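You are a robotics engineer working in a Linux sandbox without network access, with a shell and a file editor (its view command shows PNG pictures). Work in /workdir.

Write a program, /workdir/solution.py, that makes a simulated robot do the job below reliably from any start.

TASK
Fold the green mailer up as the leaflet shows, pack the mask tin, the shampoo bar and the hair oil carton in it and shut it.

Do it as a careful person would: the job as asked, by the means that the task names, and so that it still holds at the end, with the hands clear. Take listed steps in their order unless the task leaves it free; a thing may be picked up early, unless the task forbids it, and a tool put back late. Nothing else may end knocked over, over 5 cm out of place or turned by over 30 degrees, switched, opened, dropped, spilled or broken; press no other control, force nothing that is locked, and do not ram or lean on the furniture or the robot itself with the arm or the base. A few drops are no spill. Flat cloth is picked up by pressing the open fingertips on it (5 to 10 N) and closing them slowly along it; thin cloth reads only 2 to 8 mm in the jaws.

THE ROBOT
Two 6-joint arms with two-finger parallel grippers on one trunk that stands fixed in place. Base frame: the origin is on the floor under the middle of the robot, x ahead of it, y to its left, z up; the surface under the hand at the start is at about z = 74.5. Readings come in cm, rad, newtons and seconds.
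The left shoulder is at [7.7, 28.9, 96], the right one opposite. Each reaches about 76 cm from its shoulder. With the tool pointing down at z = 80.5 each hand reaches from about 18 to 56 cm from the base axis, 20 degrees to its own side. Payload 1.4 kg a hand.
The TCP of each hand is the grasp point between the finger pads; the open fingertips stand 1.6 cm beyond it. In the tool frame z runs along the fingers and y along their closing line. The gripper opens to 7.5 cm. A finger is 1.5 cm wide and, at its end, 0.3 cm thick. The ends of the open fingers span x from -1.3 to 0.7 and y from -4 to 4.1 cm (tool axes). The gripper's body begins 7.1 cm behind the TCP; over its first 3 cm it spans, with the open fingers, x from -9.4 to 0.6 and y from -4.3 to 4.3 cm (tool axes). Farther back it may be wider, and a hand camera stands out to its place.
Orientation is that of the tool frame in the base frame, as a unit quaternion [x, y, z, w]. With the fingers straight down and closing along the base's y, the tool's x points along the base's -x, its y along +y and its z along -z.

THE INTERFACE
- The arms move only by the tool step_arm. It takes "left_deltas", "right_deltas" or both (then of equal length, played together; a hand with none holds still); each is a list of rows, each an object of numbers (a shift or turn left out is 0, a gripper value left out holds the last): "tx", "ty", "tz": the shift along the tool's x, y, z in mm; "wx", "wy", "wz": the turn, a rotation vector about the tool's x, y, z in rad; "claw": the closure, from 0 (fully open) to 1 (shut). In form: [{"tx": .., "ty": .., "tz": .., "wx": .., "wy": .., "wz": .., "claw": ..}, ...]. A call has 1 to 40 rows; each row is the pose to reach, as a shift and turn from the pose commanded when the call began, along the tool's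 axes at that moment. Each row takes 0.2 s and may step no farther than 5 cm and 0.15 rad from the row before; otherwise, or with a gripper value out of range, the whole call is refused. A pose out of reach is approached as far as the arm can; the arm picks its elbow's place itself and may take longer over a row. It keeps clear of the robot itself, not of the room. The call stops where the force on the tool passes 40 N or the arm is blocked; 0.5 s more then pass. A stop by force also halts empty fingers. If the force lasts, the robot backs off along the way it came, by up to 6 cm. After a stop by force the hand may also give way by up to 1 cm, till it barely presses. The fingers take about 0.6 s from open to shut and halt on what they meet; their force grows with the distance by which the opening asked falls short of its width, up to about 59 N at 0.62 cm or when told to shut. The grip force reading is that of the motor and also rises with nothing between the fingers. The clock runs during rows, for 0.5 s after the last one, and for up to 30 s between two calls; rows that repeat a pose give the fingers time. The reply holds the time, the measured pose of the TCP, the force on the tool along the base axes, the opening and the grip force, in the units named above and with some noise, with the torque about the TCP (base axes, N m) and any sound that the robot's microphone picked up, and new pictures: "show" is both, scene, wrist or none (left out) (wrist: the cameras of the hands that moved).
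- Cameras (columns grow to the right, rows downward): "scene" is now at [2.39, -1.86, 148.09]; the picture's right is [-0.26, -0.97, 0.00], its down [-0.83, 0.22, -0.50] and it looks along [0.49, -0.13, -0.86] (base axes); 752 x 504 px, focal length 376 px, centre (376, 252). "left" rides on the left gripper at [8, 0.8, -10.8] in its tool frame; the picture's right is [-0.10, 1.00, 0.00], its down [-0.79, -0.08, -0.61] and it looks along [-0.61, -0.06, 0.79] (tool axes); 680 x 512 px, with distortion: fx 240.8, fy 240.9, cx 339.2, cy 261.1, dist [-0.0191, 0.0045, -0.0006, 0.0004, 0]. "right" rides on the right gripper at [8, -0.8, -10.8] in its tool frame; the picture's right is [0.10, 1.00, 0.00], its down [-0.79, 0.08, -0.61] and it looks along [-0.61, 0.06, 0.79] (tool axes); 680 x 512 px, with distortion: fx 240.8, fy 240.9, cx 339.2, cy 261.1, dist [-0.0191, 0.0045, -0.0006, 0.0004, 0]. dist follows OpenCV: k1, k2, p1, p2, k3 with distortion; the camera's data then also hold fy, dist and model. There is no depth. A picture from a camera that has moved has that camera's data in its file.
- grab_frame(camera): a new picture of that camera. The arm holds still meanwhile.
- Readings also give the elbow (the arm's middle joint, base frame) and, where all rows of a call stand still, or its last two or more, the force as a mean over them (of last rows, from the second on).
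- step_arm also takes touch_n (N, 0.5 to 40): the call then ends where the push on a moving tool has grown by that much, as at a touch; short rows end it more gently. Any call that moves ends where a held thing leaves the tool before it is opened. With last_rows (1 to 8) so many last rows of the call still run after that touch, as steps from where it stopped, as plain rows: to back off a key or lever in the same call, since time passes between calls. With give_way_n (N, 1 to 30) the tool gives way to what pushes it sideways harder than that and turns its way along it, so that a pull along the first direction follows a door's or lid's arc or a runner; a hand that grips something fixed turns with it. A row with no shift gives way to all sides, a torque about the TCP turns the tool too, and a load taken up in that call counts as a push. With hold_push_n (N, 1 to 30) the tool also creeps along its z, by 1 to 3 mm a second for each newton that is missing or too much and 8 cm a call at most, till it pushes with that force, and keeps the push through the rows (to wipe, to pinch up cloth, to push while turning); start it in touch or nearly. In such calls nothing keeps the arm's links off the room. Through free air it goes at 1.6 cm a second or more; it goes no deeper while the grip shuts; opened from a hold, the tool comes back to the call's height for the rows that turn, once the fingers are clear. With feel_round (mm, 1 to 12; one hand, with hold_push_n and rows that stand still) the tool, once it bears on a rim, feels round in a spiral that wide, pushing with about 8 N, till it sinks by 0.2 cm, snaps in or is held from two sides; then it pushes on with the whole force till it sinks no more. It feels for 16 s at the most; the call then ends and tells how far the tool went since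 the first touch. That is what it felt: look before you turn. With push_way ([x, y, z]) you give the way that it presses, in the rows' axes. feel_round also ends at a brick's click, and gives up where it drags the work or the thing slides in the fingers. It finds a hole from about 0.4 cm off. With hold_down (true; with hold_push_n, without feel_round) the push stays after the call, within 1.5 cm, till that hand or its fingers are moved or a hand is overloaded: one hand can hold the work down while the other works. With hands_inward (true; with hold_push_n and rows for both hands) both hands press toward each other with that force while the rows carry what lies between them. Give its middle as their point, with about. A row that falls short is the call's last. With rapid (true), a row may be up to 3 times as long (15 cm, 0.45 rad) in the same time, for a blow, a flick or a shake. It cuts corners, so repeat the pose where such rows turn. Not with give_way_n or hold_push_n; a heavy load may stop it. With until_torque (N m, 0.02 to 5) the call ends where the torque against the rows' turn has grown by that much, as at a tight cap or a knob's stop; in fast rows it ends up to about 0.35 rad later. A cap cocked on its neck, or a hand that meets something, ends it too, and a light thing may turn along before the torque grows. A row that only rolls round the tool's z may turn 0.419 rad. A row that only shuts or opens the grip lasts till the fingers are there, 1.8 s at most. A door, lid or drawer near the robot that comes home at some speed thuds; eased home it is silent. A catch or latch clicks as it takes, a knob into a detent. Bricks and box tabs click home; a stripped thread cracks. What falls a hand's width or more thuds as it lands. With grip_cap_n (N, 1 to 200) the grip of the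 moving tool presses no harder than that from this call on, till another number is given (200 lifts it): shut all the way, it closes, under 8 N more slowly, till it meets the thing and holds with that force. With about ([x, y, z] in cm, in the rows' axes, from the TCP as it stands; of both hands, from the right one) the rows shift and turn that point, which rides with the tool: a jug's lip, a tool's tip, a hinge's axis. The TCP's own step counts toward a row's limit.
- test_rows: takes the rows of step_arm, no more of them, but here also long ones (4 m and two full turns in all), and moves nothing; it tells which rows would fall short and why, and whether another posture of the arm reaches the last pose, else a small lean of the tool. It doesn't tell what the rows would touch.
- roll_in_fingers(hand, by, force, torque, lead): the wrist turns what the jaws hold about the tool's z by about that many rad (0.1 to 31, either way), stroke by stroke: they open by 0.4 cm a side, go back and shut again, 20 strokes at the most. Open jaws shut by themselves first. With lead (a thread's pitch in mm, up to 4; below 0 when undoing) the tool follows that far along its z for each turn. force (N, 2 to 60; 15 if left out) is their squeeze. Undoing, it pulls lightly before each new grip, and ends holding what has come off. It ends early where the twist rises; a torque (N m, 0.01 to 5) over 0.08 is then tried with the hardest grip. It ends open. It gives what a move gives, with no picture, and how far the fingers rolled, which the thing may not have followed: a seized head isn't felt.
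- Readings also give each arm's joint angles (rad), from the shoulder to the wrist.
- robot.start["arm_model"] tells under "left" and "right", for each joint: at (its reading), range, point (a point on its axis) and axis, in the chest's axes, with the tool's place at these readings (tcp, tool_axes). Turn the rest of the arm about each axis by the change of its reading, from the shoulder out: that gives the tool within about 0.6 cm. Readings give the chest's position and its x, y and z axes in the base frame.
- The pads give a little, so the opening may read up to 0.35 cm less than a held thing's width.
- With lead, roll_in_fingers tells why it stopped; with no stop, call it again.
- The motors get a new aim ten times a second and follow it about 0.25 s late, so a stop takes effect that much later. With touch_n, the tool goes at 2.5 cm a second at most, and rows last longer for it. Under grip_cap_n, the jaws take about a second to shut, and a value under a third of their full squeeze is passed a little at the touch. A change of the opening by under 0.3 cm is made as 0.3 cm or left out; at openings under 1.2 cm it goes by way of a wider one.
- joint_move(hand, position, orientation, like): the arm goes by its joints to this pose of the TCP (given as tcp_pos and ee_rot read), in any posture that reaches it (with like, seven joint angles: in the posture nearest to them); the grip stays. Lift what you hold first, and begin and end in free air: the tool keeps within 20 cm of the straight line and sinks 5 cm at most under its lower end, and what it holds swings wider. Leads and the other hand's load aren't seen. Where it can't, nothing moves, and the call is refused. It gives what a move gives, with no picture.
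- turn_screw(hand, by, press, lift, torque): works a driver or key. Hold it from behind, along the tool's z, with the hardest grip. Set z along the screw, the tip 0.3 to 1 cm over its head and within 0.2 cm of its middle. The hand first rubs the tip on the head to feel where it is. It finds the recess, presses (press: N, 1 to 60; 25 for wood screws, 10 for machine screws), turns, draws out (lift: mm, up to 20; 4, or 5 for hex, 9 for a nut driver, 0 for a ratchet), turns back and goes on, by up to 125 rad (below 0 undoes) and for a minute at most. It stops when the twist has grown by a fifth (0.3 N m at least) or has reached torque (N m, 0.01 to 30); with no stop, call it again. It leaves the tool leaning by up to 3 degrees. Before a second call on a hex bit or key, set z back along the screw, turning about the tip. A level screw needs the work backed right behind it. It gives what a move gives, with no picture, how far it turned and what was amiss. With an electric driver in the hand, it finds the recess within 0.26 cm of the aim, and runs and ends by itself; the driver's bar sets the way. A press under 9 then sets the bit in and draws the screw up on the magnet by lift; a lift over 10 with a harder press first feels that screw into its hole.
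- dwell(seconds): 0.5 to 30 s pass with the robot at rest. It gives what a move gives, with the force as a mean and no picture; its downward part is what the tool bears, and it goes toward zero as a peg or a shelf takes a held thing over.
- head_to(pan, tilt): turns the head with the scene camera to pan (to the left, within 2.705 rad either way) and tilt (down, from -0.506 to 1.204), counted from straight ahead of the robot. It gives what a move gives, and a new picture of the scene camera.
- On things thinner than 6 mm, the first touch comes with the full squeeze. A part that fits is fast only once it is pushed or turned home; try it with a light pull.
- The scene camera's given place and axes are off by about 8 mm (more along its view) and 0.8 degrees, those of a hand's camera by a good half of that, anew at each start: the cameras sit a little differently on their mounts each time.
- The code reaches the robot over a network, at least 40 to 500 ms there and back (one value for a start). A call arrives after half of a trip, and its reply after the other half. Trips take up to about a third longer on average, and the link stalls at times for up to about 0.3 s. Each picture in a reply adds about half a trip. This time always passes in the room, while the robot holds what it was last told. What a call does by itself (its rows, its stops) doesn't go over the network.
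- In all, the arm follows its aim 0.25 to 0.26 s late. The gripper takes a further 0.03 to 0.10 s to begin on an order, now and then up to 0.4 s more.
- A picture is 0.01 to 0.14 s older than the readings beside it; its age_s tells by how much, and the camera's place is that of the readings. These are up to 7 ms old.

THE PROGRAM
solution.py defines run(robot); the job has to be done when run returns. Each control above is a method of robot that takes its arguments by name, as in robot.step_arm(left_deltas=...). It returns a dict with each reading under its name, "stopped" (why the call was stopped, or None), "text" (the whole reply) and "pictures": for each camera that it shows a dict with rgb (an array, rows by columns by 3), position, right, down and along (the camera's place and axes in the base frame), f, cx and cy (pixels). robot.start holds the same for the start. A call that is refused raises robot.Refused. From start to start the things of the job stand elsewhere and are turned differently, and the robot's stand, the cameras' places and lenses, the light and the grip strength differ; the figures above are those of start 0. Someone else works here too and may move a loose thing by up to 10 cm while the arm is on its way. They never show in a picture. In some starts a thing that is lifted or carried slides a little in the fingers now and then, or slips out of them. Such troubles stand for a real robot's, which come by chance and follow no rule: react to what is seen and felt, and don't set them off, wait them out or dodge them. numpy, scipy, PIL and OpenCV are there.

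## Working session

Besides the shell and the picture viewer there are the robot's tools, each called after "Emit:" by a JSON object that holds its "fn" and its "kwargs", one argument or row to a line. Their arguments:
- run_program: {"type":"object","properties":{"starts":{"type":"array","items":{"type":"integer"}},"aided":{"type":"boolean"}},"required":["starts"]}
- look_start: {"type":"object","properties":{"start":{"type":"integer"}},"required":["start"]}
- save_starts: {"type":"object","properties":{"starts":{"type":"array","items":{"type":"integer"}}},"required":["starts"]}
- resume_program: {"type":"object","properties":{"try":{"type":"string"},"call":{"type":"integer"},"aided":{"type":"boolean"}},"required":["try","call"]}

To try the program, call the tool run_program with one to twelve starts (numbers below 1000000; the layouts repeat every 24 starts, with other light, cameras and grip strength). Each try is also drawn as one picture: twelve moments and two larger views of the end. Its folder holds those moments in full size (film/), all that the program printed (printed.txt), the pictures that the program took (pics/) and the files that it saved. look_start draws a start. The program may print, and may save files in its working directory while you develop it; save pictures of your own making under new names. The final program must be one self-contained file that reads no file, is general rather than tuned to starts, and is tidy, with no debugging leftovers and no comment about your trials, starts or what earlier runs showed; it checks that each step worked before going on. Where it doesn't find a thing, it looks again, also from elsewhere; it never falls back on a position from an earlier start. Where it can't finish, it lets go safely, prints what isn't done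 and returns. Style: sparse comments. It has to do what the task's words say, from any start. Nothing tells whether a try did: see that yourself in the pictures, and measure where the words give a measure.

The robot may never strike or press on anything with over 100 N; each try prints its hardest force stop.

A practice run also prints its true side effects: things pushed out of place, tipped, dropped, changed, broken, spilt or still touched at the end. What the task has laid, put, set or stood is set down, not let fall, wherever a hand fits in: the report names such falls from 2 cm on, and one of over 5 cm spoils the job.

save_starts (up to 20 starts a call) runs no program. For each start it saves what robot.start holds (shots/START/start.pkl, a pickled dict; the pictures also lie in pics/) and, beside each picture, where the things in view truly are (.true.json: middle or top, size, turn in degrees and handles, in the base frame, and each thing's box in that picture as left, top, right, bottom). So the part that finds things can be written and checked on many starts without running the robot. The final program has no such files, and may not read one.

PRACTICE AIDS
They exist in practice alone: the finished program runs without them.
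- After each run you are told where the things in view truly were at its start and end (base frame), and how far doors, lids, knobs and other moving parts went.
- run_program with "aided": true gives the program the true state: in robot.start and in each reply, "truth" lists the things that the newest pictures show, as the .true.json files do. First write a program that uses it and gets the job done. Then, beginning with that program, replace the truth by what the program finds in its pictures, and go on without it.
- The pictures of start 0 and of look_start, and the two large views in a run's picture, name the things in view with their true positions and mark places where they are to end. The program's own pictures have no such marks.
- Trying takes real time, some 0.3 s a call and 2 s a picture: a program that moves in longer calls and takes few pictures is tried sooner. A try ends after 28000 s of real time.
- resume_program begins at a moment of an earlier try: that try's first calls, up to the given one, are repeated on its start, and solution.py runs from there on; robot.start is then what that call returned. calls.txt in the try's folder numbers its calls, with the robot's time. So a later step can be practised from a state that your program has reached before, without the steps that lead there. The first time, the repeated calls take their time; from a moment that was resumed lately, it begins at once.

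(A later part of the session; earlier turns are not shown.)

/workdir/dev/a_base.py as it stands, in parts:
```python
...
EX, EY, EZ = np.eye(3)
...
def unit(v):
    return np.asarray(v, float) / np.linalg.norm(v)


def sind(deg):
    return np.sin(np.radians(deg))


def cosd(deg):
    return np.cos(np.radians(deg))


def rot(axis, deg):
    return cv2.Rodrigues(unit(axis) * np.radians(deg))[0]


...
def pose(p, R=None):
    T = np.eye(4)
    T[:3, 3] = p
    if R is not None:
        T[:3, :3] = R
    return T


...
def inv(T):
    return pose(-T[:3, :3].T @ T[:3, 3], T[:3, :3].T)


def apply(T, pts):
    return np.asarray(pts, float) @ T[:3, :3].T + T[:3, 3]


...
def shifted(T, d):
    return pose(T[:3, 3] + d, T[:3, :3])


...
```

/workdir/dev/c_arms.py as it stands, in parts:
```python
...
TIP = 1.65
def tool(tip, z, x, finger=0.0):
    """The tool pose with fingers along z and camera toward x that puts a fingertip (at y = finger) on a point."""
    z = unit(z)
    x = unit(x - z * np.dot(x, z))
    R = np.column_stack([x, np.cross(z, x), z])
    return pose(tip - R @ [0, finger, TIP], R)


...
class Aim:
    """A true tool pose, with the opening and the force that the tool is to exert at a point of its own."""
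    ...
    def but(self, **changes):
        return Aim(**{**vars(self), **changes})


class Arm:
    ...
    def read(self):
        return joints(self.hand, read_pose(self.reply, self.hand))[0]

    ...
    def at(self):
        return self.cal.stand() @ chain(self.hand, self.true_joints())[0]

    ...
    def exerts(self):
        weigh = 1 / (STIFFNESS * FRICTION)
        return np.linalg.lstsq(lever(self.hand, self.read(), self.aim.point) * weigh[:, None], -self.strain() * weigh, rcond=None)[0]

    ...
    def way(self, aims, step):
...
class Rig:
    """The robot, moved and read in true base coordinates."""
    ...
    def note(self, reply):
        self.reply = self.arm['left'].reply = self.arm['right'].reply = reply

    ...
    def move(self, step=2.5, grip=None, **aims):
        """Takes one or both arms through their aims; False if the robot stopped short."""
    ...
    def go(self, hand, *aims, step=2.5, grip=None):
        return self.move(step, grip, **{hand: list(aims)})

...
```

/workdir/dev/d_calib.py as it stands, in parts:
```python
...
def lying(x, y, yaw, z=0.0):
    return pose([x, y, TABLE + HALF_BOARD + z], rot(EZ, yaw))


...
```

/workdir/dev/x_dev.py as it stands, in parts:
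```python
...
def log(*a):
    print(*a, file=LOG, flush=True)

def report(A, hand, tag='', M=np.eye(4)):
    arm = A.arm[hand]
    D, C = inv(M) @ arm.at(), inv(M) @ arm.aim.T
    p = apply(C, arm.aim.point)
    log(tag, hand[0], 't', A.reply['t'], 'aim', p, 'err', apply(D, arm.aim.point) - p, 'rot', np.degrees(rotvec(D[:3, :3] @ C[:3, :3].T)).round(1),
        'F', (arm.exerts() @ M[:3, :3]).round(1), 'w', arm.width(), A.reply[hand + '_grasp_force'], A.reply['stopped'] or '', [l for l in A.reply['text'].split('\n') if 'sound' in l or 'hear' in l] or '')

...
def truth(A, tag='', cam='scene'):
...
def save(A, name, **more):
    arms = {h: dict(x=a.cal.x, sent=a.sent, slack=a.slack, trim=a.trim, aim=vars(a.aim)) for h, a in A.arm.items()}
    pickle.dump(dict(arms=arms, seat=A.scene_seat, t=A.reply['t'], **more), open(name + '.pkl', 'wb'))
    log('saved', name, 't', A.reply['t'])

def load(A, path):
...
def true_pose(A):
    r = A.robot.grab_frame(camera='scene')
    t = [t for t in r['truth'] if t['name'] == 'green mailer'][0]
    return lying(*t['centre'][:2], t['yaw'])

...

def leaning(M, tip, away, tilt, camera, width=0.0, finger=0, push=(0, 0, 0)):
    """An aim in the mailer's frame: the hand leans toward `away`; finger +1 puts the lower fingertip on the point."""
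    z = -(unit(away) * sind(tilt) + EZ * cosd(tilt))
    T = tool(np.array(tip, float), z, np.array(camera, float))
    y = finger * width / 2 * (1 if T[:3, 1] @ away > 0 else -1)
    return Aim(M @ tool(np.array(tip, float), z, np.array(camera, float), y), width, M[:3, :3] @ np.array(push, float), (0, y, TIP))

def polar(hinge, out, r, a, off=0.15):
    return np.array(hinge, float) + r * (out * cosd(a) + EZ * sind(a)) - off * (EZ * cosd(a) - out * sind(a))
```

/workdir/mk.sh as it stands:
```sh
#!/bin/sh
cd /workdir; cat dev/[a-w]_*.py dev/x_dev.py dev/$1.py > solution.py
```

```bash
cd /workdir && ./lg
```

```text
tilt 8 down z -0.19 push [28.36 -0.04] [28.41  1.03][-4.4  1. ] [28.25  2.81][-4.2  1.8] [27.86  5.36][-4.3  0.4] [27.28  7.78][-4.3 -0.5]
    up (44.0, -8.5, 75.0, -1.0, 4) BW=8 FW=4 TF=2 lid=8
tilt 15 down z -0.10 push [28.35 -0.1 ] [28.38  1.02][-4.3  0.7] [28.23  2.98][-4.3  0.5] [27.84  5.28][-4.3  0. ] [27.28  7.66][-3.9  0.6]
    up (44.0, -8.5, 75.0, -1.0, 3) BW=8 FW=3 TF=2 lid=8
tilt 22 down z -0.10 push [28.33 -0.05] [28.34  1.19][-4.6 -1. ] [28.23  3.05][-4.4 -0.4] [27.82  5.4 ][-4.3 -0.5] [27.24  7.82][-4.1 -0.6]
    up (44.0, -8.5, 75.0, -1.0, 4) BW=8 FW=4 TF=2 lid=8
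tilt 30 down z -0.05 push [28.35  0.02] [28.39  1.2 ][-4.6 -0.4] [28.24  2.96][-4.6 -0.3] [27.82  5.42][-4.   0.2] [25.44  8.12][0.4 2. ]
    up (44.0, -8.5, 74.7, -1.0, 0) TF=1
tilt 15 down z -0.12 push [28.42 -0.06] [28.47  1.19][-2.7 -0.7] [28.37  2.81][-2.6 -0.1] [28.03  5.28][-2.8 -0.8] [26.48  7.88][-1.   0.3]
    up TF=1
tilt 15 down z -0.13 push [28.31 -0.09] [28.35  1.15][-6.3  0.1] [28.19  2.88][-6.1  0.8] [27.82  5.28][-6.2  0. ] [27.08  7.82][-5.7  0.6]
    up (44.0, -8.5, 74.8, -1.0, 2) BW=9 FW=2 TF=4 lid=11
    after (44.0, -8.5, 74.7, -1.0, 0) LLW=1 RLW=1 TF=1 lid=-1
```

```bash
cd /workdir && cat > dev/e1.py <<'EOF'

def run(robot):
    A = Rig(robot)
    M = load(A, '021_start6/cal')['M']
    cam = -EX
    out = -EY
    hold = lambda z, push=(0, 0, 0): leaning(M, (3, 4.0, z), -out, 36, cam, push=push)
    def ramp(p, push=(0, 0, 0), tilt=15, side=0, yaw=0):
        a = leaning(M, p, out, tilt, cam, 1.5, 1, push)
        P = M @ pose(p)
        return a.but(T=P @ pose([0, 0, 0], rot(EZ, yaw) @ rot(EY, -side)) @ inv(P) @ a.T)
    A.move(left=[hold(8), hold(1.0)], right=[ramp((3, -13, 8))])
    A.move(0.7, left=[hold(0.3), hold(0.3, (0, -5, -19))])
    F = 12
    arm = A.arm['right']
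    tip = lambda: apply(inv(M) @ arm.at(), arm.aim.point)[1:]
    rng = np.random.default_rng(0)
    for kw in [dict(tilt=8), dict(tilt=14), dict(tilt=20), dict(tilt=14, side=20), dict(tilt=14, yaw=20), dict(tilt=14, side=-15)]:
      res = []
      for rep in range(4):
        x = rng.uniform(2, 4)
        start, edge = np.array([x, -12.7, 0]), np.array([x, -11.7, 0])
        A.move(right=[ramp(start + 2.5 * EZ, **kw), ramp(start + 0.7 * EZ, **kw)])
        A.move(0.7, right=[ramp(start, **kw), ramp(start, (0, 0, -5), **kw), ramp(edge, (0, 4, -5), **kw), ramp(edge, (0, F, -5), **kw)])
        z0 = tip()[1]
        A.move(0.7, right=[ramp(edge, (0, F, 0), **kw), ramp(edge + [0, 0.2, 1.5], (0, F, 0.5), **kw)])
        res.append('%.2f>%.1f%s' % (z0, tip()[1], 'ok' if arm.exerts()[1] > 6 else 'SLIP'))
        A.move(right=[ramp((x, -13, 2.5), **kw)])
      log(kw, *res)
    truth(A, 'after', 'right')
EOF
./mk.sh e1
```

```text
(no output)
```

Emit:
{"fn": "resume_program", "kwargs": {
  "try": "021_start6",
  "call": 64,
  "aided": true
}}

```text
start 6: the program crashed; ended at 332 s after 92 calls; force stops 1, the hardest at 40 N; side effects: mailer is still touched; mailer front is still touched; picture: runs/028_start6/film.png
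truly, at the start (base frame, cm): green mailer middle [44.0, -8.5, 74.6], turned -1.0 degrees; mask tin middle [52.8, -29.9, 75.7], turned -41.0 degrees; green mailer inside top [44.0, -8.1, 74.8], turned -1.0 degrees; shampoo bar middle [34.7, 27.6, 75.5], turned -108.0 degrees; hair oil carton middle [59.1, 24.8, 75.6], turned -104.0 degrees; green mailer left lid wing middle [33.1, 9.1, 74.6], turned to 0.0 degrees (shut 90.0, open 0.0); green mailer left back ear middle [32.0, 0.3, 74.6], turned to 0.0 degrees (shut 90.0, open 0.0); green mailer tuck flap middle [44.2, 17.2, 74.6], turned to -0.0 degrees (shut 90.0, open 0.0); green mailer lid middle [44.1, 9.0, 74.6], turned to -0.0 degrees (shut 90.0, open 0.0); green mailer left front ear middle [31.9, -17.0, 74.6], turned to -0.0 degrees (shut 90.0, open 0.0); green mailer left outer wall middle [31.0, -8.4, 74.6], turned to -0.0 degrees (shut 90.0, open 0.0); green mailer left wall top middle [27.5, -8.3, 74.6], turned to 0.0 degrees (shut 90.0, open 0.0); green mailer left inner wall middle [24.0, -8.3, 74.6], turned to 0.0 degrees (shut 90.0, open 0.0); green mailer back wall middle [44.0, 0.3, 74.6], turned to -0.0 degrees (shut 90.0, open 0.0); green mailer front wall middle [43.9, -17.3, 74.6], turned to 0.0 degrees (shut 90.0, open 0.0); green mailer right lid wing middle [55.1, 8.9, 74.6], turned to 0.0 degrees (shut 90.0, open 0.0)
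truly, at the end (base frame, cm): green mailer middle [44.0, -2.2, 74.6], turned 2.0 degrees; mask tin middle [52.8, -29.9, 75.7], turned -41.0 degrees; green mailer inside top [44.0, -1.8, 74.8], turned 2.0 degrees; shampoo bar middle [34.3, 28.6, 75.5], turned -98.0 degrees; hair oil carton middle [59.1, 24.8, 75.6], turned -104.0 degrees; green mailer front wall middle [44.3, -10.9, 74.7], turned to 0.0 degrees (shut 90.0, open 0.0); green mailer right front ear middle [56.3, -10.4, 74.7], turned to 0.0 degrees (shut 90.0, open 0.0); green mailer right outer wall middle [57.0, -1.7, 74.7], turned to 0.0 degrees (shut 90.0, open 0.0); green mailer back wall middle [43.7, 6.6, 74.6], turned to -0.0 degrees (shut 90.0, open 0.0); green mailer right wall top middle [60.5, -1.6, 74.7], turned to -0.0 degrees (shut 90.0, open 0.0); green mailer right back ear middle [55.7, 6.9, 74.7], turned to 0.0 degrees (shut 90.0, open 0.0); green mailer left front ear middle [32.3, -11.3, 74.7], turned to 0.0 degrees (shut 90.0, open 0.0); green mailer left outer wall middle [31.0, -2.6, 74.7], turned to 0.0 degrees (shut 90.0, open 0.0); green mailer right inner wall middle [63.9, -1.4, 74.7], turned to -0.0 degrees (shut 90.0, open 0.0); green mailer left back ear middle [31.7, 6.0, 74.7], turned to 0.0 degrees (shut 90.0, open 0.0); green mailer left wall top middle [27.5, -2.8, 74.7], turned to -0.0 degrees (shut 90.0, open 0.0)
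truly, parts that move: green mailer left lid wing turns from 90 (shut) to 0 (open) degrees: 0 at the start, 0 to 0 on the way, 0 at the end; green mailer left back ear turns from 90 (shut) to 0 (open) degrees: 0 at the start, 0 to 0 on the way, 0 at the end; green mailer tuck flap turns from 90 (shut) to 0 (open) degrees: -0 at the start, -0 to -0 on the way, -0 at the end; green mailer lid turns from 90 (shut) to 0 (open) degrees: -0 at the start, -0 to 0.1 on the way, 0 at the end; green mailer left front ear turns from 90 (shut) to 0 (open) degrees: -0 at the start, -0 to -0 on the way, 0 at the end; green mailer left outer wall turns from 90 (shut) to 0 (open) degrees: -0 at the start, -0 to -0 on the way, 0 at the end; green mailer left wall top turns from 90 (shut) to 0 (open) degrees: 0 at the start, 0 to 0 on the way, -0 at the end; green mailer left inner wall turns from 90 (shut) to 0 (open) degrees: 0 at the start, 0 to 0 on the way, 0 at the end
Traceback (most recent call last):
  File "solution.py", line 674, in run
    A.move(0.7, right=[ramp(edge, (0, F, 0), **kw), ramp(edge + [0, 0.2, 1.5], (0, F, 0.5), **kw)])
    ~~~~~~^^^^^^^^^^^^^^^^^^^^^^^^^^^^^^^^^^^^^^^^^^^^^^^^^^^^^^^^^^^^^^^^^^^^^^^^^^^^^^^^^^^^^^^^^
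  File "solution.py", line 446, in move
    orders = {h: self.arm[h].orders(way) for h, way in ways.items()}
                 ~~~~~~~~~~~~~~~~~~^^^^^
  File "solution.py", line 399, in orders
    raise Trouble(f'a move is out of the {self.hand} arm\'s reach')
<run_path>.Trouble: a move is out of the right arm's reach
```

```bash
cd /workdir && ./lg
```

```text
{'tilt': 8} -0.13>1.2ok -0.09>1.2ok -0.06>1.1ok -0.13>1.2ok
STOP stopped in row 3 (left hand): the force on the tool passed its limit at 40 N (the readings are from after the stop); the commanded pose is now the measured one []
{'tilt': 14} -0.08>1.2ok -0.10>1.1ok 0.24>3.5SLIP 0.37>3.4SLIP
{'tilt': 20} 0.27>3.7SLIP 0.25>3.8SLIP 0.22>3.6SLIP 0.46>3.6SLIP
{'tilt': 14, 'side': 20} 0.39>3.7SLIP 0.44>3.6SLIP 0.38>3.6SLIP 0.33>3.8SLIP
{'tilt': 14, 'yaw': 20} 0.18>3.0SLIP -0.04>3.0SLIP 0.01>3.1SLIP 0.08>3.0SLIP
```

```bash
cd /workdir && python3 - <<'EOF'
s=open('dev/e1.py').read()
s=s.replace("(0, -5, -19))])","(0, -2, -17))])\n    W = lambda: (np.array(A.reply['left_wrist_force']), A.arm['left'].exerts().round(1), np.array(A.reply['right_wrist_force']))\n    log(*W())")
s=s.replace("        z0 = tip()[1]\n","        z0 = tip()[1]\n        if rep == 0: log('   push', *W())\n")
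s=s.replace("        A.move(right=[ramp((x, -13, 2.5), **kw)])","        if rep == 0: log('   lift', *W())\n        if not A.arm['left'].aim.push.any(): return log(res, A.reply['text'])\n        A.move(right=[ramp((x, -13, 2.5), **kw)])")
s=s.replace("[dict(tilt=8), dict(tilt=14), dict(tilt=20), dict(tilt=14, side=20), dict(tilt=14, yaw=20), dict(tilt=14, side=-15)]","[dict(tilt=14), dict(tilt=22), dict(tilt=14, side=20), dict(tilt=14, yaw=20)]")
open('dev/e1.py','w').write(s)
EOF
./mk.sh e1
```

```text
(no output)
```

Emit:
{"fn": "resume_program", "kwargs": {
  "try": "021_start6",
  "call": 64,
  "aided": true
}}

```text
start 6: the program ran to its end; ended at 272 s after 67 calls; force stops 0; side effects: mailer is still touched; picture: runs/029_start6/film.png
truly, at the start (base frame, cm): green mailer middle [44.0, -8.5, 74.6], turned -1.0 degrees; mask tin middle [52.8, -29.9, 75.7], turned -41.0 degrees; green mailer inside top [44.0, -8.1, 74.8], turned -1.0 degrees; shampoo bar middle [34.7, 27.6, 75.5], turned -108.0 degrees; hair oil carton middle [59.1, 24.8, 75.6], turned -104.0 degrees; green mailer left lid wing middle [33.1, 9.1, 74.6], turned to 0.0 degrees (shut 90.0, open 0.0); green mailer left back ear middle [32.0, 0.3, 74.6], turned to 0.0 degrees (shut 90.0, open 0.0); green mailer tuck flap middle [44.2, 17.2, 74.6], turned to -0.0 degrees (shut 90.0, open 0.0); green mailer lid middle [44.1, 9.0, 74.6], turned to -0.0 degrees (shut 90.0, open 0.0); green mailer left front ear middle [31.9, -17.0, 74.6], turned to -0.0 degrees (shut 90.0, open 0.0); green mailer left outer wall middle [31.0, -8.4, 74.6], turned to -0.0 degrees (shut 90.0, open 0.0); green mailer left wall top middle [27.5, -8.3, 74.6], turned to 0.0 degrees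 (shut 90.0, open 0.0); green mailer left inner wall middle [24.0, -8.3, 74.6], turned to 0.0 degrees (shut 90.0, open 0.0); green mailer back wall middle [44.0, 0.3, 74.6], turned to -0.0 degrees (shut 90.0, open 0.0); green mailer front wall middle [43.9, -17.3, 74.6], turned to 0.0 degrees (shut 90.0, open 0.0); green mailer right lid wing middle [55.1, 8.9, 74.6], turned to 0.0 degrees (shut 90.0, open 0.0)
truly, at the end (base frame, cm): green mailer middle [44.1, -7.7, 74.6], turned -1.0 degrees; mask tin middle [52.8, -29.9, 75.7], turned -41.0 degrees; green mailer inside top [44.1, -7.3, 74.8], turned -1.0 degrees; shampoo bar middle [34.7, 27.6, 75.5], turned -108.0 degrees; hair oil carton middle [59.1, 24.8, 75.6], turned -104.0 degrees; green mailer back wall middle [44.2, 1.2, 74.7], turned to 0.1 degrees (shut 90.0, open 0.0); green mailer front wall middle [44.0, -16.4, 74.7], turned to -0.0 degrees (shut 90.0, open 0.0); green mailer right back ear middle [56.2, 0.9, 74.7], turned to 0.1 degrees (shut 90.0, open 0.0); green mailer right outer wall middle [57.1, -7.8, 74.7], turned to 0.3 degrees (shut 90.0, open 0.0); green mailer right front ear middle [56.0, -16.4, 74.7], turned to 0.0 degrees (shut 90.0, open 0.0); green mailer lid middle [44.3, 9.8, 74.7], turned to -0.1 degrees (shut 90.0, open 0.0); green mailer right wall top middle [60.6, -7.8, 74.7], turned to -0.0 degrees (shut 90.0, open 0.0); green mailer right lid wing middle [55.3, 9.7, 74.7], turned to 0.0 degrees (shut 90.0, open 0.0); green mailer left front ear middle [32.0, -16.2, 74.7], turned to -0.0 degrees (shut 90.0, open 0.0); green mailer left back ear middle [32.2, 1.1, 74.7], turned to 0.2 degrees (shut 90.0, open 0.0); green mailer left outer wall middle [31.1, -7.5, 74.7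], turned to 0.1 degrees (shut 90.0, open 0.0)
truly, parts that move: green mailer left lid wing turns from 90 (shut) to 0 (open) degrees: 0 at the start, 0 to 0 on the way, 0 at the end; green mailer left back ear turns from 90 (shut) to 0 (open) degrees: 0 at the start, 0 to 0.2 on the way, 0.2 at the end; green mailer tuck flap turns from 90 (shut) to 0 (open) degrees: -0 at the start, -0 to -0 on the way, -0 at the end; green mailer lid turns from 90 (shut) to 0 (open) degrees: -0 at the start, -0.1 to 0.1 on the way, -0.1 at the end; green mailer left front ear turns from 90 (shut) to 0 (open) degrees: -0 at the start, -0 to -0 on the way, -0 at the end; green mailer left outer wall turns from 90 (shut) to 0 (open) degrees: -0 at the start, -0 to 0.2 on the way, 0.1 at the end; green mailer left wall top turns from 90 (shut) to 0 (open) degrees: 0 at the start, 0 to 0 on the way, 0 at the end; green mailer left inner wall turns from 90 (shut) to 0 (open) degrees: 0 at the start, 0 to 0 on the way, 0 at the end
```

```bash
cd /workdir && ./lg
```

```text
[ 2.2  1.8 18.4] [  1.1  -1.6 -17.2] [-1.5 -0.4  0. ]
   push [ 2.7  0.4 17.6] [  1.   -1.6 -17.2] [  2.4 -12.6   5.7]
   lift [ 2.1  1.6 17.9] [  1.   -1.7 -17.3] [  2.6 -10.4  -2.5]
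{'tilt': 14} -0.10>1.3ok -0.10>1.2ok -0.10>1.2ok -0.09>1.6ok
   push [-1.5  2.5 18.3] [  1.1  -2.8 -17.9] [ -1.4 -10.9   5.1]
   lift [-2.5  3.  18.7] [  1.1  -2.9 -18.1] [  0.2 -12.3  -2.3]
{'tilt': 22} -0.08>1.3ok -0.05>1.2ok -0.03>2.9SLIP -0.06>2.4SLIP
   push [-0.4  3.5 18.1] [  1.   -2.9 -17.9] [ -1.5 -12.2   5.8]
   lift [ 0.7  4.2 19.1] [  1.1  -3.1 -18.2] [-0.3  0.2  0.6]
{'tilt': 14, 'side': 20} 0.17>3.3SLIP 0.17>3.7SLIP 0.16>1.5ok 0.13>1.3ok
   push [-0.2  3.  18.1] [  1.1  -3.4 -18.3] [  8.5 -12.2   4.3]
   lift [-0.2  5.3 19.6] [  1.1  -3.4 -18.3] [  3.9 -10.8  -2.4]
{'tilt': 14, 'yaw': 20} -0.05>1.4ok -0.10>1.1ok -0.14>1.2ok -0.09>1.3ok
    after (44.1, -7.7, 74.6, -1.0, 0) 
```

```bash
cd /workdir
cat > dev/e1.py <<'EOF'

def run(robot):
    A = Rig(robot)
    M = load(A, '021_start6/cal')['M']
    cam = -EX
    out, hinge = -EY, (3, -5.65, 0)
    hold = lambda z, push=(0, 0, 0): leaning(M, (3, 4.0, z), -out, 36, cam, push=push)
    def ramp(p, push=(0, 0, 0), tilt=10, yaw=20, w=1.5):
        a = leaning(M, p, out, tilt, cam, w, 1, push)
        P = M @ pose(p)
        return a.but(T=P @ pose([0, 0, 0], rot(EZ, yaw)) @ inv(P) @ a.T)
    A.move(left=[hold(8), hold(1.0)], right=[ramp((3, -13, 8))])
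    A.move(0.7, left=[hold(0.3), hold(0.3, (0, -6, -19))])
    F = 14
    start, edge = np.array([3, -12.7, 0]), np.array([3, -11.7, 0])
    A.move(right=[ramp(start + 0.7 * EZ)])
    A.move(0.7, right=[ramp(start), ramp(start, (0, 0, -5)), ramp(edge, (0, 4, -5)), ramp(edge, (0, F, -5))])
    report(A, 'right', 'push', M)
    A.move(0.7, right=[ramp(edge, (0, F, 0))] + [ramp(polar(hinge, out, 6.05, a, 0), (0, F, 0.5 - a / 20)) for a in (12, 22, 32)])
    report(A, 'right', 'lift', M)
    A.move(right=[ramp((3, -13.5, 4))])
    truth(A, 'flicked', 'right')
    normal = lambda a: EZ * cosd(a) - out * sind(a)
    kw = dict(tilt=35, yaw=0, w=2.5)
    A.move(right=[ramp((3, -13, 0.8), **kw)], left=hold(0.3, (0, -3, -17)))
    A.move(0.7, right=[ramp((3, -13, 0.1), (0, 0, -1.5), **kw), ramp((3, -11.5, 0.1), (0, 2, -1.5), **kw), ramp((3, -10.2, 0.4), (0, 4, 0), **kw)])
    report(A, 'right', 'under', M); truth(A, 'under', 'right')
    for a in (30, 60, 90, 105, 120):
        A.move(0.7, right=[ramp(polar(hinge, out, 5, b), 4.5 * normal(b), **kw) for b in (a - 15, a)])
        report(A, 'right', a, M); truth(A, a, 'right')
    A.move(1.5, right=[ramp(polar(hinge, out, 5, a), **kw) for a in (110, 95, 80)] + [ramp((0, -9, 10), **kw)])
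    A.move(left=[hold(0.3), hold(10)])
    truth(A, 'end', 'right')
    save(A, 'front', M=M)
EOF
./mk.sh e1
```

```text
(no output)
```

Emit:
{"fn": "resume_program", "kwargs": {
  "try": "021_start6",
  "call": 64,
  "aided": true
}}

```text
start 6: the program ran to its end; ended at 155 s after 23 calls; force stops 0; side effects: none; picture: runs/030_start6/film.png
truly, at the start (base frame, cm): green mailer middle [44.0, -8.5, 74.6], turned -1.0 degrees; mask tin middle [52.8, -29.9, 75.7], turned -41.0 degrees; green mailer inside top [44.0, -8.1, 74.8], turned -1.0 degrees; shampoo bar middle [34.7, 27.6, 75.5], turned -108.0 degrees; hair oil carton middle [59.1, 24.8, 75.6], turned -104.0 degrees; green mailer left lid wing middle [33.1, 9.1, 74.6], turned to 0.0 degrees (shut 90.0, open 0.0); green mailer left back ear middle [32.0, 0.3, 74.6], turned to 0.0 degrees (shut 90.0, open 0.0); green mailer tuck flap middle [44.2, 17.2, 74.6], turned to -0.0 degrees (shut 90.0, open 0.0); green mailer lid middle [44.1, 9.0, 74.6], turned to -0.0 degrees (shut 90.0, open 0.0); green mailer left front ear middle [31.9, -17.0, 74.6], turned to -0.0 degrees (shut 90.0, open 0.0); green mailer left outer wall middle [31.0, -8.4, 74.6], turned to -0.0 degrees (shut 90.0, open 0.0); green mailer left wall top middle [27.5, -8.3, 74.6], turned to 0.0 degrees (shut 90.0, open 0.0); green mailer left inner wall middle [24.0, -8.3, 74.6], turned to 0.0 degrees (shut 90.0, open 0.0); green mailer back wall middle [44.0, 0.3, 74.6], turned to -0.0 degrees (shut 90.0, open 0.0); green mailer front wall middle [43.9, -17.3, 74.6], turned to 0.0 degrees (shut 90.0, open 0.0); green mailer right lid wing middle [55.1, 8.9, 74.6], turned to 0.0 degrees (shut 90.0, open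 0.0)
truly, at the end (base frame, cm): green mailer middle [44.0, -8.5, 74.7], turned 0.0 degrees; mask tin middle [52.8, -29.9, 75.7], turned -41.0 degrees; green mailer inside top [44.0, -8.1, 74.8], turned 0.0 degrees; shampoo bar middle [34.7, 27.6, 75.5], turned -108.0 degrees; hair oil carton middle [59.1, 24.8, 75.6], turned -104.0 degrees; green mailer front wall middle [43.9, -15.9, 77.2], turned to 54.0 degrees (shut 90.0, open 0.0); green mailer back wall middle [44.0, 0.4, 74.7], turned to 0.0 degrees (shut 90.0, open 0.0); green mailer right back ear middle [56.0, 0.1, 74.7], turned to 0.1 degrees (shut 90.0, open 0.0); green mailer left front ear middle [31.9, -15.8, 77.1], turned to -0.0 degrees (shut 90.0, open 0.0); green mailer right front ear middle [55.9, -16.0, 77.1], turned to 0.0 degrees (shut 90.0, open 0.0); green mailer right outer wall middle [57.0, -8.6, 74.7], turned to 0.6 degrees (shut 90.0, open 0.0); green mailer lid middle [44.1, 9.0, 74.7], turned to -0.0 degrees (shut 90.0, open 0.0); green mailer right wall top middle [60.5, -8.6, 74.7], turned to -0.0 degrees (shut 90.0, open 0.0); green mailer right lid wing middle [55.1, 8.9, 74.7], turned to 0.0 degrees (shut 90.0, open 0.0); green mailer left back ear middle [32.0, 0.3, 74.7], turned to 0.0 degrees (shut 90.0, open 0.0); green mailer left outer wall middle [31.0, -8.4, 74.7], turned to 0.6 degrees (shut 90.0, open 0.0)
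truly, parts that move: green mailer left lid wing turns from 90 (shut) to 0 (open) degrees: 0 at the start, 0 to 0 on the way, 0 at the end; green mailer left back ear turns from 90 (shut) to 0 (open) degrees: 0 at the start, 0 to 0 on the way, 0 at the end; green mailer tuck flap turns from 90 (shut) to 0 (open) degrees: -0 at the start, -0 to -0 on the way, -0 at the end; green mailer lid turns from 90 (shut) to 0 (open) degrees: -0 at the start, -0 to -0 on the way, -0 at the end; green mailer left front ear turns from 90 (shut) to 0 (open) degrees: -0 at the start, -0 to -0 on the way, -0 at the end; green mailer left outer wall turns from 90 (shut) to 0 (open) degrees: -0 at the start, -0 to 1.1 on the way, 0.6 at the end; green mailer left wall top turns from 90 (shut) to 0 (open) degrees: 0 at the start, 0 to 0 on the way, 0 at the end; green mailer left inner wall turns from 90 (shut) to 0 (open) degrees: 0 at the start, 0 to 0 on the way, 0 at the end
```

```bash
cd /workdir && ./lg; tail -1 $(ls -d runs/*/ | tail -1)calls.txt
```

```text
push r t 129.7 aim [  3.  -11.7  -0. ] err [-0.11 -0.08 -0.1 ] rot [ 0.2  0.6 -0.6] F [ 0.5 14.1 -5.7] w 1.6 6.7  
lift r t 132.4 aim [  3.   -10.78   3.21] err [-0.05 -0.13 -0.06] rot [ 0.1  0.7 -0.6] F [ 0.6 14.2 -2.8] w 1.6 5.8  
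    flicked (44.0, -8.5, 74.6, 0.0, 0) FW=9
under r t 139.6 aim [  3.  -10.2   0.4] err [-0.13  0.26 -0.11] rot [ 0.7 -0.1  0.2] F [-0.   3.2  0.7] w 2.62 1.7  
    under (44.0, -8.5, 74.7, 0.0, 0) FW=21
30 r t 142.2 aim [  3.   -10.06   2.37] err [-0.06  0.36  0.42] rot [ 1.1  0.4 -0.4] F [0.2 1.9 2.4] w 2.62 1.8  
    30 (44.0, -8.4, 75.2, 0.0, 6) BW=6 FW=26 LOW=1 ROW=1
60 r t 144.3 aim [ 3.   -8.28  4.26] err [0.01 0.2  0.34] rot [ 1.   0.3 -0.2] F [0.2 4.1 0.5] w 2.62 2.0  
    60 (44.0, -8.4, 75.4, 0.0, 8) BW=8 FW=44 LOW=1 ROW=1
90 r t 146.2 aim [ 3.  -5.8  5. ] err [-0.01 -1.49 -0.42] rot [-2.8  0.2 -0.3] F [ 0.7  7.9 -0.8] w 2.62 2.7  
    90 (44.0, -8.4, 75.4, 0.0, 7) BW=7 FW=52 LOW=1 ROW=1
105 r t 147.9 aim [ 3.   -4.5   4.87] err [-0.01 -1.33 -0.66] rot [-3.4  0.2 -0.3] F [ 0.6  6.9 -0.5] w 2.62 2.6  
    105 (44.0, -8.4, 75.0, 0.0, 3) BW=3 FW=81 LOW=1 ROW=1
120 r t 149.5 aim [ 3.   -3.28  4.41] err [ 0.01 -1.22 -0.9 ] rot [-3.3  0.2 -0.1] F [ 0.5  6.2 -1.3] w 2.62 2.4  
    120 (44.0, -8.5, 74.7, 0.0, 0) FW=106 LOW=1 ROW=1
    end FW=54 LOW=1 ROW=1
saved front t 154.9
87 155.1 s grab_frame
```

```bash
cd /workdir
cat > dev/e1.py <<'EOF'

def run(robot):
    A = Rig(robot)
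    M = load(A, '030_start6/front')['M']
    cam = -EX
    out, hinge = -EY, (2.5, -5.65, 0)
    hold = lambda z, push=(0, 0, 0): leaning(M, (2.5, 2.5, z), -out, 40, cam, push=push)
    normal = lambda a: EZ * cosd(a) - out * sind(a)
    tip = lambda a, f=0, r=5.2: leaning(M, polar(hinge, out, r, a, 0.45), out, float(np.interp(a, [50, 110], [52, 35])), cam, 0, 0, f * normal(a))
    A.move(left=[hold(1.0)], right=[tip(60, 0, 9), tip(42, 0, 7), tip(42)])
    A.move(0.7, left=[hold(0.3), hold(0.3, (0, -3, -18))])
    rest = 54
    for top, wait in ((110, 0), (110, 0), (110, 30), (135, 0), (155, 0), (168, 0)):
        force = lambda a: max(0, (a - rest) * 0.13)
        A.move(1.0, right=[tip(a, force(a)) for a in np.linspace(rest - 10, top, 8)])
        if wait:
            report(A, 'right', 'before', M); A.note(robot.dwell(seconds=wait))
        report(A, 'right', top, M); truth(A, 'held', 'right')
        A.move(1.5, right=[tip(a, force(a)) for a in np.linspace(top, rest - 12, 8)])
        rest = truth(A, 'set', 'right').get('FW', rest)
    A.move(left=[hold(0.3), hold(10)], right=tip(60, 0, 10))
    A.note(robot.dwell(seconds=30))
    truth(A, 'end', 'right')
    save(A, 'front', M=M)
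EOF
./mk.sh e1
```

```text
(no output)
```

Emit:
{"fn": "resume_program", "kwargs": {
  "try": "030_start6",
  "call": 87,
  "aided": true
}}

```text
start 6: the program ran to its end; ended at 272 s after 30 calls; force stops 0; side effects: none; picture: runs/031_start6/film.png
truly, at the start (base frame, cm): green mailer middle [44.0, -8.5, 74.6], turned -1.0 degrees; mask tin middle [52.8, -29.9, 75.7], turned -41.0 degrees; green mailer inside top [44.0, -8.1, 74.8], turned -1.0 degrees; shampoo bar middle [34.7, 27.6, 75.5], turned -108.0 degrees; hair oil carton middle [59.1, 24.8, 75.6], turned -104.0 degrees; green mailer left lid wing middle [33.1, 9.1, 74.6], turned to 0.0 degrees (shut 90.0, open 0.0); green mailer left back ear middle [32.0, 0.3, 74.6], turned to 0.0 degrees (shut 90.0, open 0.0); green mailer tuck flap middle [44.2, 17.2, 74.6], turned to -0.0 degrees (shut 90.0, open 0.0); green mailer lid middle [44.1, 9.0, 74.6], turned to -0.0 degrees (shut 90.0, open 0.0); green mailer left front ear middle [31.9, -17.0, 74.6], turned to -0.0 degrees (shut 90.0, open 0.0); green mailer left outer wall middle [31.0, -8.4, 74.6], turned to -0.0 degrees (shut 90.0, open 0.0); green mailer left wall top middle [27.5, -8.3, 74.6], turned to 0.0 degrees (shut 90.0, open 0.0); green mailer left inner wall middle [24.0, -8.3, 74.6], turned to 0.0 degrees (shut 90.0, open 0.0); green mailer back wall middle [44.0, 0.3, 74.6], turned to -0.0 degrees (shut 90.0, open 0.0); green mailer front wall middle [43.9, -17.3, 74.6], turned to 0.0 degrees (shut 90.0, open 0.0); green mailer right lid wing middle [55.1, 8.9, 74.6], turned to 0.0 degrees (shut 90.0, open 0.0)
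truly, at the end (base frame, cm): green mailer middle [43.9, -8.4, 74.6], turned 0.0 degrees; mask tin middle [52.8, -29.9, 75.7], turned -41.0 degrees; green mailer inside top [43.9, -8.0, 74.8], turned 0.0 degrees; shampoo bar middle [34.7, 27.6, 75.5], turned -108.0 degrees; hair oil carton middle [59.1, 24.8, 75.6], turned -104.0 degrees; green mailer front wall middle [43.9, -14.3, 77.8], turned to 86.0 degrees (shut 90.0, open 0.0); green mailer back wall middle [44.0, 0.4, 74.7], turned to 0.0 degrees (shut 90.0, open 0.0); green mailer right front ear middle [55.8, -15.1, 77.6], turned to -16.2 degrees (shut 90.0, open 0.0); green mailer right back ear middle [56.0, 0.1, 74.7], turned to 0.1 degrees (shut 90.0, open 0.0); green mailer right outer wall middle [56.9, -8.5, 74.7], turned to 0.1 degrees (shut 90.0, open 0.0); green mailer left front ear middle [32.0, -14.9, 77.6], turned to -16.2 degrees (shut 90.0, open 0.0); green mailer lid middle [44.1, 9.0, 74.7], turned to -0.0 degrees (shut 90.0, open 0.0); green mailer right wall top middle [60.4, -8.6, 74.7], turned to -0.0 degrees (shut 90.0, open 0.0); green mailer left back ear middle [32.0, 0.3, 74.7], turned to 0.0 degrees (shut 90.0, open 0.0); green mailer left outer wall middle [30.9, -8.3, 74.7], turned to 0.1 degrees (shut 90.0, open 0.0); green mailer right lid wing middle [55.1, 9.0, 74.7], turned to 0.0 degrees (shut 90.0, open 0.0)
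truly, parts that move: green mailer left lid wing turns from 90 (shut) to 0 (open) degrees: 0 at the start, 0 to 0 on the way, 0 at the end; green mailer left back ear turns from 90 (shut) to 0 (open) degrees: 0 at the start, 0 to 0 on the way, 0 at the end; green mailer tuck flap turns from 90 (shut) to 0 (open) degrees: -0 at the start, -0 to -0 on the way, -0 at the end; green mailer lid turns from 90 (shut) to 0 (open) degrees: -0 at the start, -0 to -0 on the way, -0 at the end; green mailer left front ear turns from 90 (shut) to 0 (open) degrees: -0 at the start, -31.2 to -0 on the way, -16.2 at the end; green mailer left outer wall turns from 90 (shut) to 0 (open) degrees: -0 at the start, -0 to 1.1 on the way, 0.1 at the end; green mailer left wall top turns from 90 (shut) to 0 (open) degrees: 0 at the start, 0 to 0 on the way, 0 at the end; green mailer left inner wall turns from 90 (shut) to 0 (open) degrees: 0 at the start, 0 to 0 on the way, 0 at the end
```

```bash
cd /workdir && ./lg; tail -1 $(ls -d runs/*/ | tail -1)calls.txt
```

```text
110 r t 165.6 aim [ 2.5  -4.29  5.04] err [-0.28  0.83 -0.46] rot [ 1.  -0.1  0.9] F [-0.2  3.8  0.2] w 0.0 40.6  
    held (44.0, -8.5, 74.6, 0.0, 0) FW=116 LOW=1 ROW=1
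    set FW=61 LOW=1 ROW=1
110 r t 172.9 aim [ 2.5  -4.29  5.04] err [-0.19  0.83 -0.3 ] rot [ 1.1 -0.2  0.7] F [-0.2  3.1  0.1] w 0.0 41.0  
    held FW=115 LOW=1 ROW=1
    set FW=64 LOW=1 ROW=1
before r t 179.9 aim [ 2.5  -4.29  5.04] err [-0.13  0.76 -0.21] rot [ 0.7 -0.2  0.6] F [-0.1  3.1  0. ] w 0.0 40.6  
110 r t 210.6 aim [ 2.5  -4.29  5.04] err [-0.17  0.72 -0.24] rot [ 0.7 -0.2  0.6] F [-0.1  3.1  0.1] w 0.0 40.1  
    held FW=115 ROW=1
    set FW=67 ROW=1
135 r t 217.7 aim [ 2.5  -2.29  4.  ] err [-0.13  0.44 -0.32] rot [ 0.3 -0.3  0.8] F [-0.1  4.5 -4.3] w 0.0 40.8  
    held FW=137 LFE=-4 RFE=-4
    set FW=75 LFE=-1 RFE=-1
155 r t 225.8 aim [ 2.5  -1.13  2.61] err [-0.07 -0.26  0.59] rot [-0.2  0.5  0.2] F [  0.7   6.2 -11.7] w 0.0 41.1  
    held (44.0, -8.4, 74.6, 0.0, 0) FW=144 LFE=-19 RFE=-19
    set FW=81 LFE=-6 RFE=-6
168 r t 234.4 aim [ 2.5  -0.66  1.52] err [-0.08 -0.53  1.31] rot [ 0.1  1.  -0.6] F [  0.7   5.5 -15.6] w 0.0 41.3  
    held FW=148 LFE=-31 RFE=-31
    set FW=86 LFE=-16 RFE=-16
    end (43.9, -8.4, 74.6, 0.0, 0) FW=86 LFE=-16 RFE=-16
saved front t 271.9
117 272.1 s grab_frame
```

```bash
cd /workdir
cat > dev/e_fold.py <<'EOF'


# ---------------------------------------------------------------- folding

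def leaning(M, tip, away, tilt, camera, width=0.0, finger=0, push=(0, 0, 0), turn=0):
    """An aim given in the mailer's frame, the hand leaning toward `away`; finger +1 (-1) sets the
    fingertip on that (the other) side on the point."""
    spin = rot(EZ, turn)
    z, camera = spin @ -(unit(away) * sind(tilt) + EZ * cosd(tilt)), spin @ camera
    y = finger * width / 2 * np.sign(np.cross(z, camera) @ away)
    return Aim(M @ tool(np.array(tip, float), z, camera, y), width, M[:3, :3] @ np.array(push, float), (0, y, TIP))


class Swing:
    """The places that a panel passes as it turns about its crease, from along `out` toward `up`."""

    def __init__(self, hinge, out, up=EZ):
        self.hinge, self.out, self.up = np.array(hinge, float), out, up

    def normal(self, angle):
        return self.up * cosd(angle) - self.out * sind(angle)

    def at(self, angle, radius, behind=0.0):
        return self.hinge + radius * (self.out * cosd(angle) + self.up * sind(angle)) - behind * self.normal(angle)


def crosswise(M):
    """With the lid to one side: the way to the robot in the mailer's frame, and the hands at front and lid."""
    return (-EX, 'right', 'left') if M[0, 0] > 0 else (EX, 'left', 'right')


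def press_down(rig, hand, aim, push):
    rig.go(hand, aim.but(T=shifted(aim.T, 7 * EZ)), aim.but(T=shifted(aim.T, 0.8 * EZ)))
    return rig.move(0.7, **{hand: [aim, aim.but(push=push)]})


def lift_off(rig, hand, height=8):
    aim = rig.arm[hand].aim.but(push=(0, 0, 0))
    rig.go(hand, aim, aim.but(T=shifted(aim.T, height * EZ)))


def start_front_wall(rig, M):
    """Butts the flat front wall's edge hard enough to carry it up by friction, so that it stays a little raised."""
    near, hand, holder = crosswise(M)
    wall = Swing((0, -5.65, 0) - 3 * near, -EY)

    def finger(tip, push=(0, 0, 0)):
        return leaning(M, tip, -EY, 10, near, 1.5, 1, push, turn=-20 * near[0])
    start, edge = wall.at(0, 7.05), wall.at(0, 6.05)
    rig.go(hand, finger(start + 8 * EZ), finger(start + 0.7 * EZ))
    press_down(rig, holder, leaning(M, (0, 3, 0.3) - 3 * near, EY, 36, near), M[:3, :3] @ (0, -6, -19))
    rig.go(hand, finger(start), finger(start, (0, 0, -5)), finger(edge, (0, 4, -5)), finger(edge, (0, 14, -5)), step=0.7)
    rig.go(hand, finger(edge, (0, 14, 0)), *[finger(wall.at(a, 6.05), (0, 14, 0.5 - a / 20)) for a in (12, 22, 34)], step=0.7)
    report(rig, hand, 'flick', M)
    rig.go(hand, finger(wall.at(34, 6.5)), finger(wall.at(28, 9)))


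def raise_front_wall(rig, M):
    """Runs an open finger under the raised edge and lifts the wall half way."""
    near, hand, holder = crosswise(M)
    wall = Swing((0, -5.65, 0) - 3 * near, -EY)

    def finger(tip, push=(0, 0, 0)):
        return leaning(M, tip, -EY, 35, near, 2.5, 1, push)
    rig.move(**{hand: finger(wall.at(6, 7.5)), holder: rig.arm[holder].aim.but(push=M[:3, :3] @ (0, -3, -18))})
    rig.go(hand, finger(wall.at(1, 7.3), (0, 0, -1.5)), finger(wall.at(1, 5.8), (0, 2, -1.5)), finger(wall.at(5, 4.6), (0, 4, 0)),
           *[finger(wall.at(a, 5, 0.15), 4.5 * wall.normal(a)) for a in (20, 40, 60, 75, 88)], step=0.7)
    report(rig, hand, 'raise', M)
    rig.go(hand, finger(wall.at(60, 5, 0.15)), finger(wall.at(35, 8.5)), finger(wall.at(60, 12)), step=1.5)
    lift_off(rig, holder)


def fold_back_wall(rig, M, front, top=136):
    """Tips the blank by its front wall to get a hand under the lid, then holds the base and folds the back wall over."""
    near, holder, hand = crosswise(M)
    wall, lever_ = Swing((0, 5.65, 0), EY), Swing((0, -5.65, 0) - 2.5 * near, -EY)

    def wedge(tip, tilt=60, push=(0, 0, 0)):
        return leaning(M, tip, EY, tilt, near, push=push)

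    def presser(angle, behind=-0.3, push=(0, 0, 0)):
        return leaning(M, lever_.at(angle, 4.8, behind), -EY, 10, near, push=push)
    rig.move(**{hand: [wedge((0, 20, 10), 45), wedge((0, 30.5, 6)), wedge((0, 30.5, 1))], holder: presser(front + 25, -3)})
    rig.go(holder, presser(front + 10), *[presser(a, push=(0, 0, -2)) for a in np.linspace(front, 0, 4)], presser(0, push=(0, 0, -8)), step=1)
    truth(rig, 'tipped')
    rig.go(hand, wedge((0, 17, 1)), step=1.5)
    rig.go(holder, presser(0), presser(front / 2), presser(front + 15), presser(front + 25, -3), step=1.2)
    truth(rig, 'resting')
    hold = leaning(M, (0, -1.5, 0.3), -EY, 52, near)
    rig.go(holder, hold.but(T=shifted(hold.T, 4 * EZ)))
    rig.go(holder, hold, hold.but(push=M[:3, :3] @ (0, 3, -18)), step=0.8)
    truth(rig, 'held')

    def finger(a, force):
        return wedge(wall.at(a, 5.2, 0.45), np.interp(a, [60, 120], [60, 35]), force * wall.normal(a))
    rig.go(hand, wedge((0, 11.5, 1)), *[finger(a, 1.5 + a / 30) for a in np.linspace(30, top, 9)], step=1)
    rig.note(rig.robot.dwell(seconds=8))
    report(rig, hand, 'back', M); truth(rig, 'over')
    rig.go(hand, *[finger(a, max(0, (a - 75) / 11)) for a in np.linspace(top, 62, 6)], wedge((0, 16, 5), 55), wedge((0, 24, 10), 45), step=1.5)
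    lift_off(rig, holder)


def fold_front_wall(rig, M, front, top=136):
    near, hand, holder = crosswise(M)
    wall = Swing((0, -5.65, 0) - 2.5 * near, -EY)

    def finger(a, force=0, radius=5.2):
        return leaning(M, wall.at(a, radius, 0.45), -EY, np.interp(a, [60, 120], [58, 45]), near, push=force * wall.normal(a))
    rig.go(hand, finger(70, 0, 12), finger(max(front - 22, 12), 0, 9))
    hold = leaning(M, (0, 1.2, 0.3) - 2.5 * near, EY, 8, near)
    rig.go(holder, leaning(M, (0, 16, 26), EY, 8, near), hold.but(T=shifted(hold.T, 25 * EZ)))
    press_down(rig, holder, hold, M[:3, :3] @ (0, -3, -18))
    rig.go(hand, finger(max(front - 22, 12)), *[finger(a, min((a - front) / 11, 1.5 + a / 30)) for a in np.linspace(front, top, 8)], step=1)
    rig.note(rig.robot.dwell(seconds=8))
    report(rig, hand, 'front', M); truth(rig, 'over')
    rig.go(hand, *[finger(a, max(0, (a - 75) / 11)) for a in np.linspace(top, 62, 6)], finger(60, 0, 12), step=1.5)
    lift_off(rig, holder, 25)
EOF
python3 - <<'EOF'
s=open('/workdir/dev/x_dev.py').read()
s=s[:s.index('def leaning')]
open('/workdir/dev/x_dev.py','w').write(s)
EOF
cat > dev/e1.py <<'EOF'

def run(robot):
    A = Rig(robot)
    M = load(A, '021_start6/cal')['M']
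    G = M @ inv(lying(44.0, -8.5, -0.7))
    start_front_wall(A, M)
    raise_front_wall(A, M)
    d = truth(A, 'half')
    fold_back_wall(A, M, d['FW'])
    d = truth(A, 'back done'); save(A, 'back', M=M, G=G)
    fold_front_wall(A, G @ true_pose(A), d['FW'])
    truth(A, 'front done')
    save(A, 'walls', M=M, G=G)
EOF
./mk.sh e1
```

```text
(no output)
```

Emit:
{"fn": "resume_program", "kwargs": {
  "try": "021_start6",
  "call": 64,
  "aided": true
}}

```text
start 6: the program crashed; ended at 199 s after 28 calls; force stops 0; side effects: none; picture: runs/032_start6/film.png
truly, at the start (base frame, cm): green mailer middle [44.0, -8.5, 74.6], turned -1.0 degrees; mask tin middle [52.8, -29.9, 75.7], turned -41.0 degrees; green mailer inside top [44.0, -8.1, 74.8], turned -1.0 degrees; shampoo bar middle [34.7, 27.6, 75.5], turned -108.0 degrees; hair oil carton middle [59.1, 24.8, 75.6], turned -104.0 degrees; green mailer left lid wing middle [33.1, 9.1, 74.6], turned to 0.0 degrees (shut 90.0, open 0.0); green mailer left back ear middle [32.0, 0.3, 74.6], turned to 0.0 degrees (shut 90.0, open 0.0); green mailer tuck flap middle [44.2, 17.2, 74.6], turned to -0.0 degrees (shut 90.0, open 0.0); green mailer lid middle [44.1, 9.0, 74.6], turned to -0.0 degrees (shut 90.0, open 0.0); green mailer left front ear middle [31.9, -17.0, 74.6], turned to -0.0 degrees (shut 90.0, open 0.0); green mailer left outer wall middle [31.0, -8.4, 74.6], turned to -0.0 degrees (shut 90.0, open 0.0); green mailer left wall top middle [27.5, -8.3, 74.6], turned to 0.0 degrees (shut 90.0, open 0.0); green mailer left inner wall middle [24.0, -8.3, 74.6], turned to 0.0 degrees (shut 90.0, open 0.0); green mailer back wall middle [44.0, 0.3, 74.6], turned to -0.0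 degrees (shut 90.0, open 0.0); green mailer front wall middle [43.9, -17.3, 74.6], turned to 0.0 degrees (shut 90.0, open 0.0); green mailer right lid wing middle [55.1, 8.9, 74.6], turned to 0.0 degrees (shut 90.0, open 0.0)
truly, at the end (base frame, cm): green mailer middle [44.0, -8.5, 74.6], turned -1.0 degrees; mask tin middle [52.8, -29.9, 75.7], turned -41.0 degrees; green mailer inside top [44.0, -8.1, 74.8], turned -1.0 degrees; shampoo bar middle [34.7, 27.6, 75.5], turned -108.0 degrees; hair oil carton middle [59.1, 24.8, 75.6], turned -104.0 degrees; green mailer front wall middle [43.9, -16.9, 76.2], turned to 30.3 degrees (shut 90.0, open 0.0); green mailer right front ear middle [55.9, -16.9, 76.2], turned to 0.0 degrees (shut 90.0, open 0.0); green mailer left front ear middle [31.9, -16.6, 76.2], turned to -0.0 degrees (shut 90.0, open 0.0); green mailer lid middle [44.1, -0.3, 86.2], turned to 0.9 degrees (shut 90.0, open 0.0); green mailer tuck flap middle [44.1, 1.4, 94.3], turned to 0.7 degrees (shut 90.0, open 0.0); green mailer right outer wall middle [57.0, -8.7, 74.7], turned to 0.1 degrees (shut 90.0, open 0.0); green mailer left lid wing middle [33.1, -0.1, 86.2], turned to -0.0 degrees (shut 90.0, open 0.0); green mailer right lid wing middle [55.2, -0.4, 86.2], turned to 0.0 degrees (shut 90.0, open 0.0); green mailer back wall middle [44.1, -2.1, 77.7], turned to 76.9 degrees (shut 90.0, open 0.0); green mailer right wall top middle [60.5, -8.7, 74.7], turned to -0.0 degrees (shut 90.0, open 0.0); green mailer left outer wall middle [31.0, -8.3, 74.7], turned to 0.1 degrees (shut 90.0, open 0.0)
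truly, parts that move: green mailer left lid wing turns from 90 (shut) to 0 (open) degrees: 0 at the start, 0 to 0 on the way, -0 at the end; green mailer left back ear turns from 90 (shut) to 0 (open) degrees: 0 at the start, -2.1 to 0 on the way, -1.3 at the end; green mailer tuck flap turns from 90 (shut) to 0 (open) degrees: -0 at the start, -0 to 1.1 on the way, 0.7 at the end; green mailer lid turns from 90 (shut) to 0 (open) degrees: -0 at the start, -0 to 10.8 on the way, 0.9 at the end; green mailer left front ear turns from 90 (shut) to 0 (open) degrees: -0 at the start, -0 to -0 on the way, -0 at the end; green mailer left outer wall turns from 90 (shut) to 0 (open) degrees: -0 at the start, -0 to 0.8 on the way, 0.1 at the end; green mailer left wall top turns from 90 (shut) to 0 (open) degrees: 0 at the start, 0 to 0 on the way, 0 at the end; green mailer left inner wall turns from 90 (shut) to 0 (open) degrees: 0 at the start, 0 to 0 on the way, 0 at the end
Traceback (most recent call last):
  File "solution.py", line 767, in run
    fold_front_wall(A, G @ true_pose(A), d['FW'])
    ~~~~~~~~~~~~~~~^^^^^^^^^^^^^^^^^^^^^^^^^^^^^^
  File "solution.py", line 691, in fold_front_wall
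    rig.go(holder, leaning(M, (0, 16, 26), EY, 8, near), hold.but(T=shifted(hold.T, 25 * EZ)))
    ~~~~~~^^^^^^^^^^^^^^^^^^^^^^^^^^^^^^^^^^^^^^^^^^^^^^^^^^^^^^^^^^^^^^^^^^^^^^^^^^^^^^^^^^^^
  File "solution.py", line 468, in go
    return self.move(step, grip, **{hand: list(aims)})
           ~~~~~~~~~^^^^^^^^^^^^^^^^^^^^^^^^^^^^^^^^^^
  File "solution.py", line 446, in move
    orders = {h: self.arm[h].orders(way) for h, way in ways.items()}
                 ~~~~~~~~~~~~~~~~~~^^^^^
  File "solution.py", line 399, in orders
    raise Trouble(f'a move is out of the {self.hand} arm\'s reach')
<run_path>.Trouble: a move is out of the left arm's reach
```

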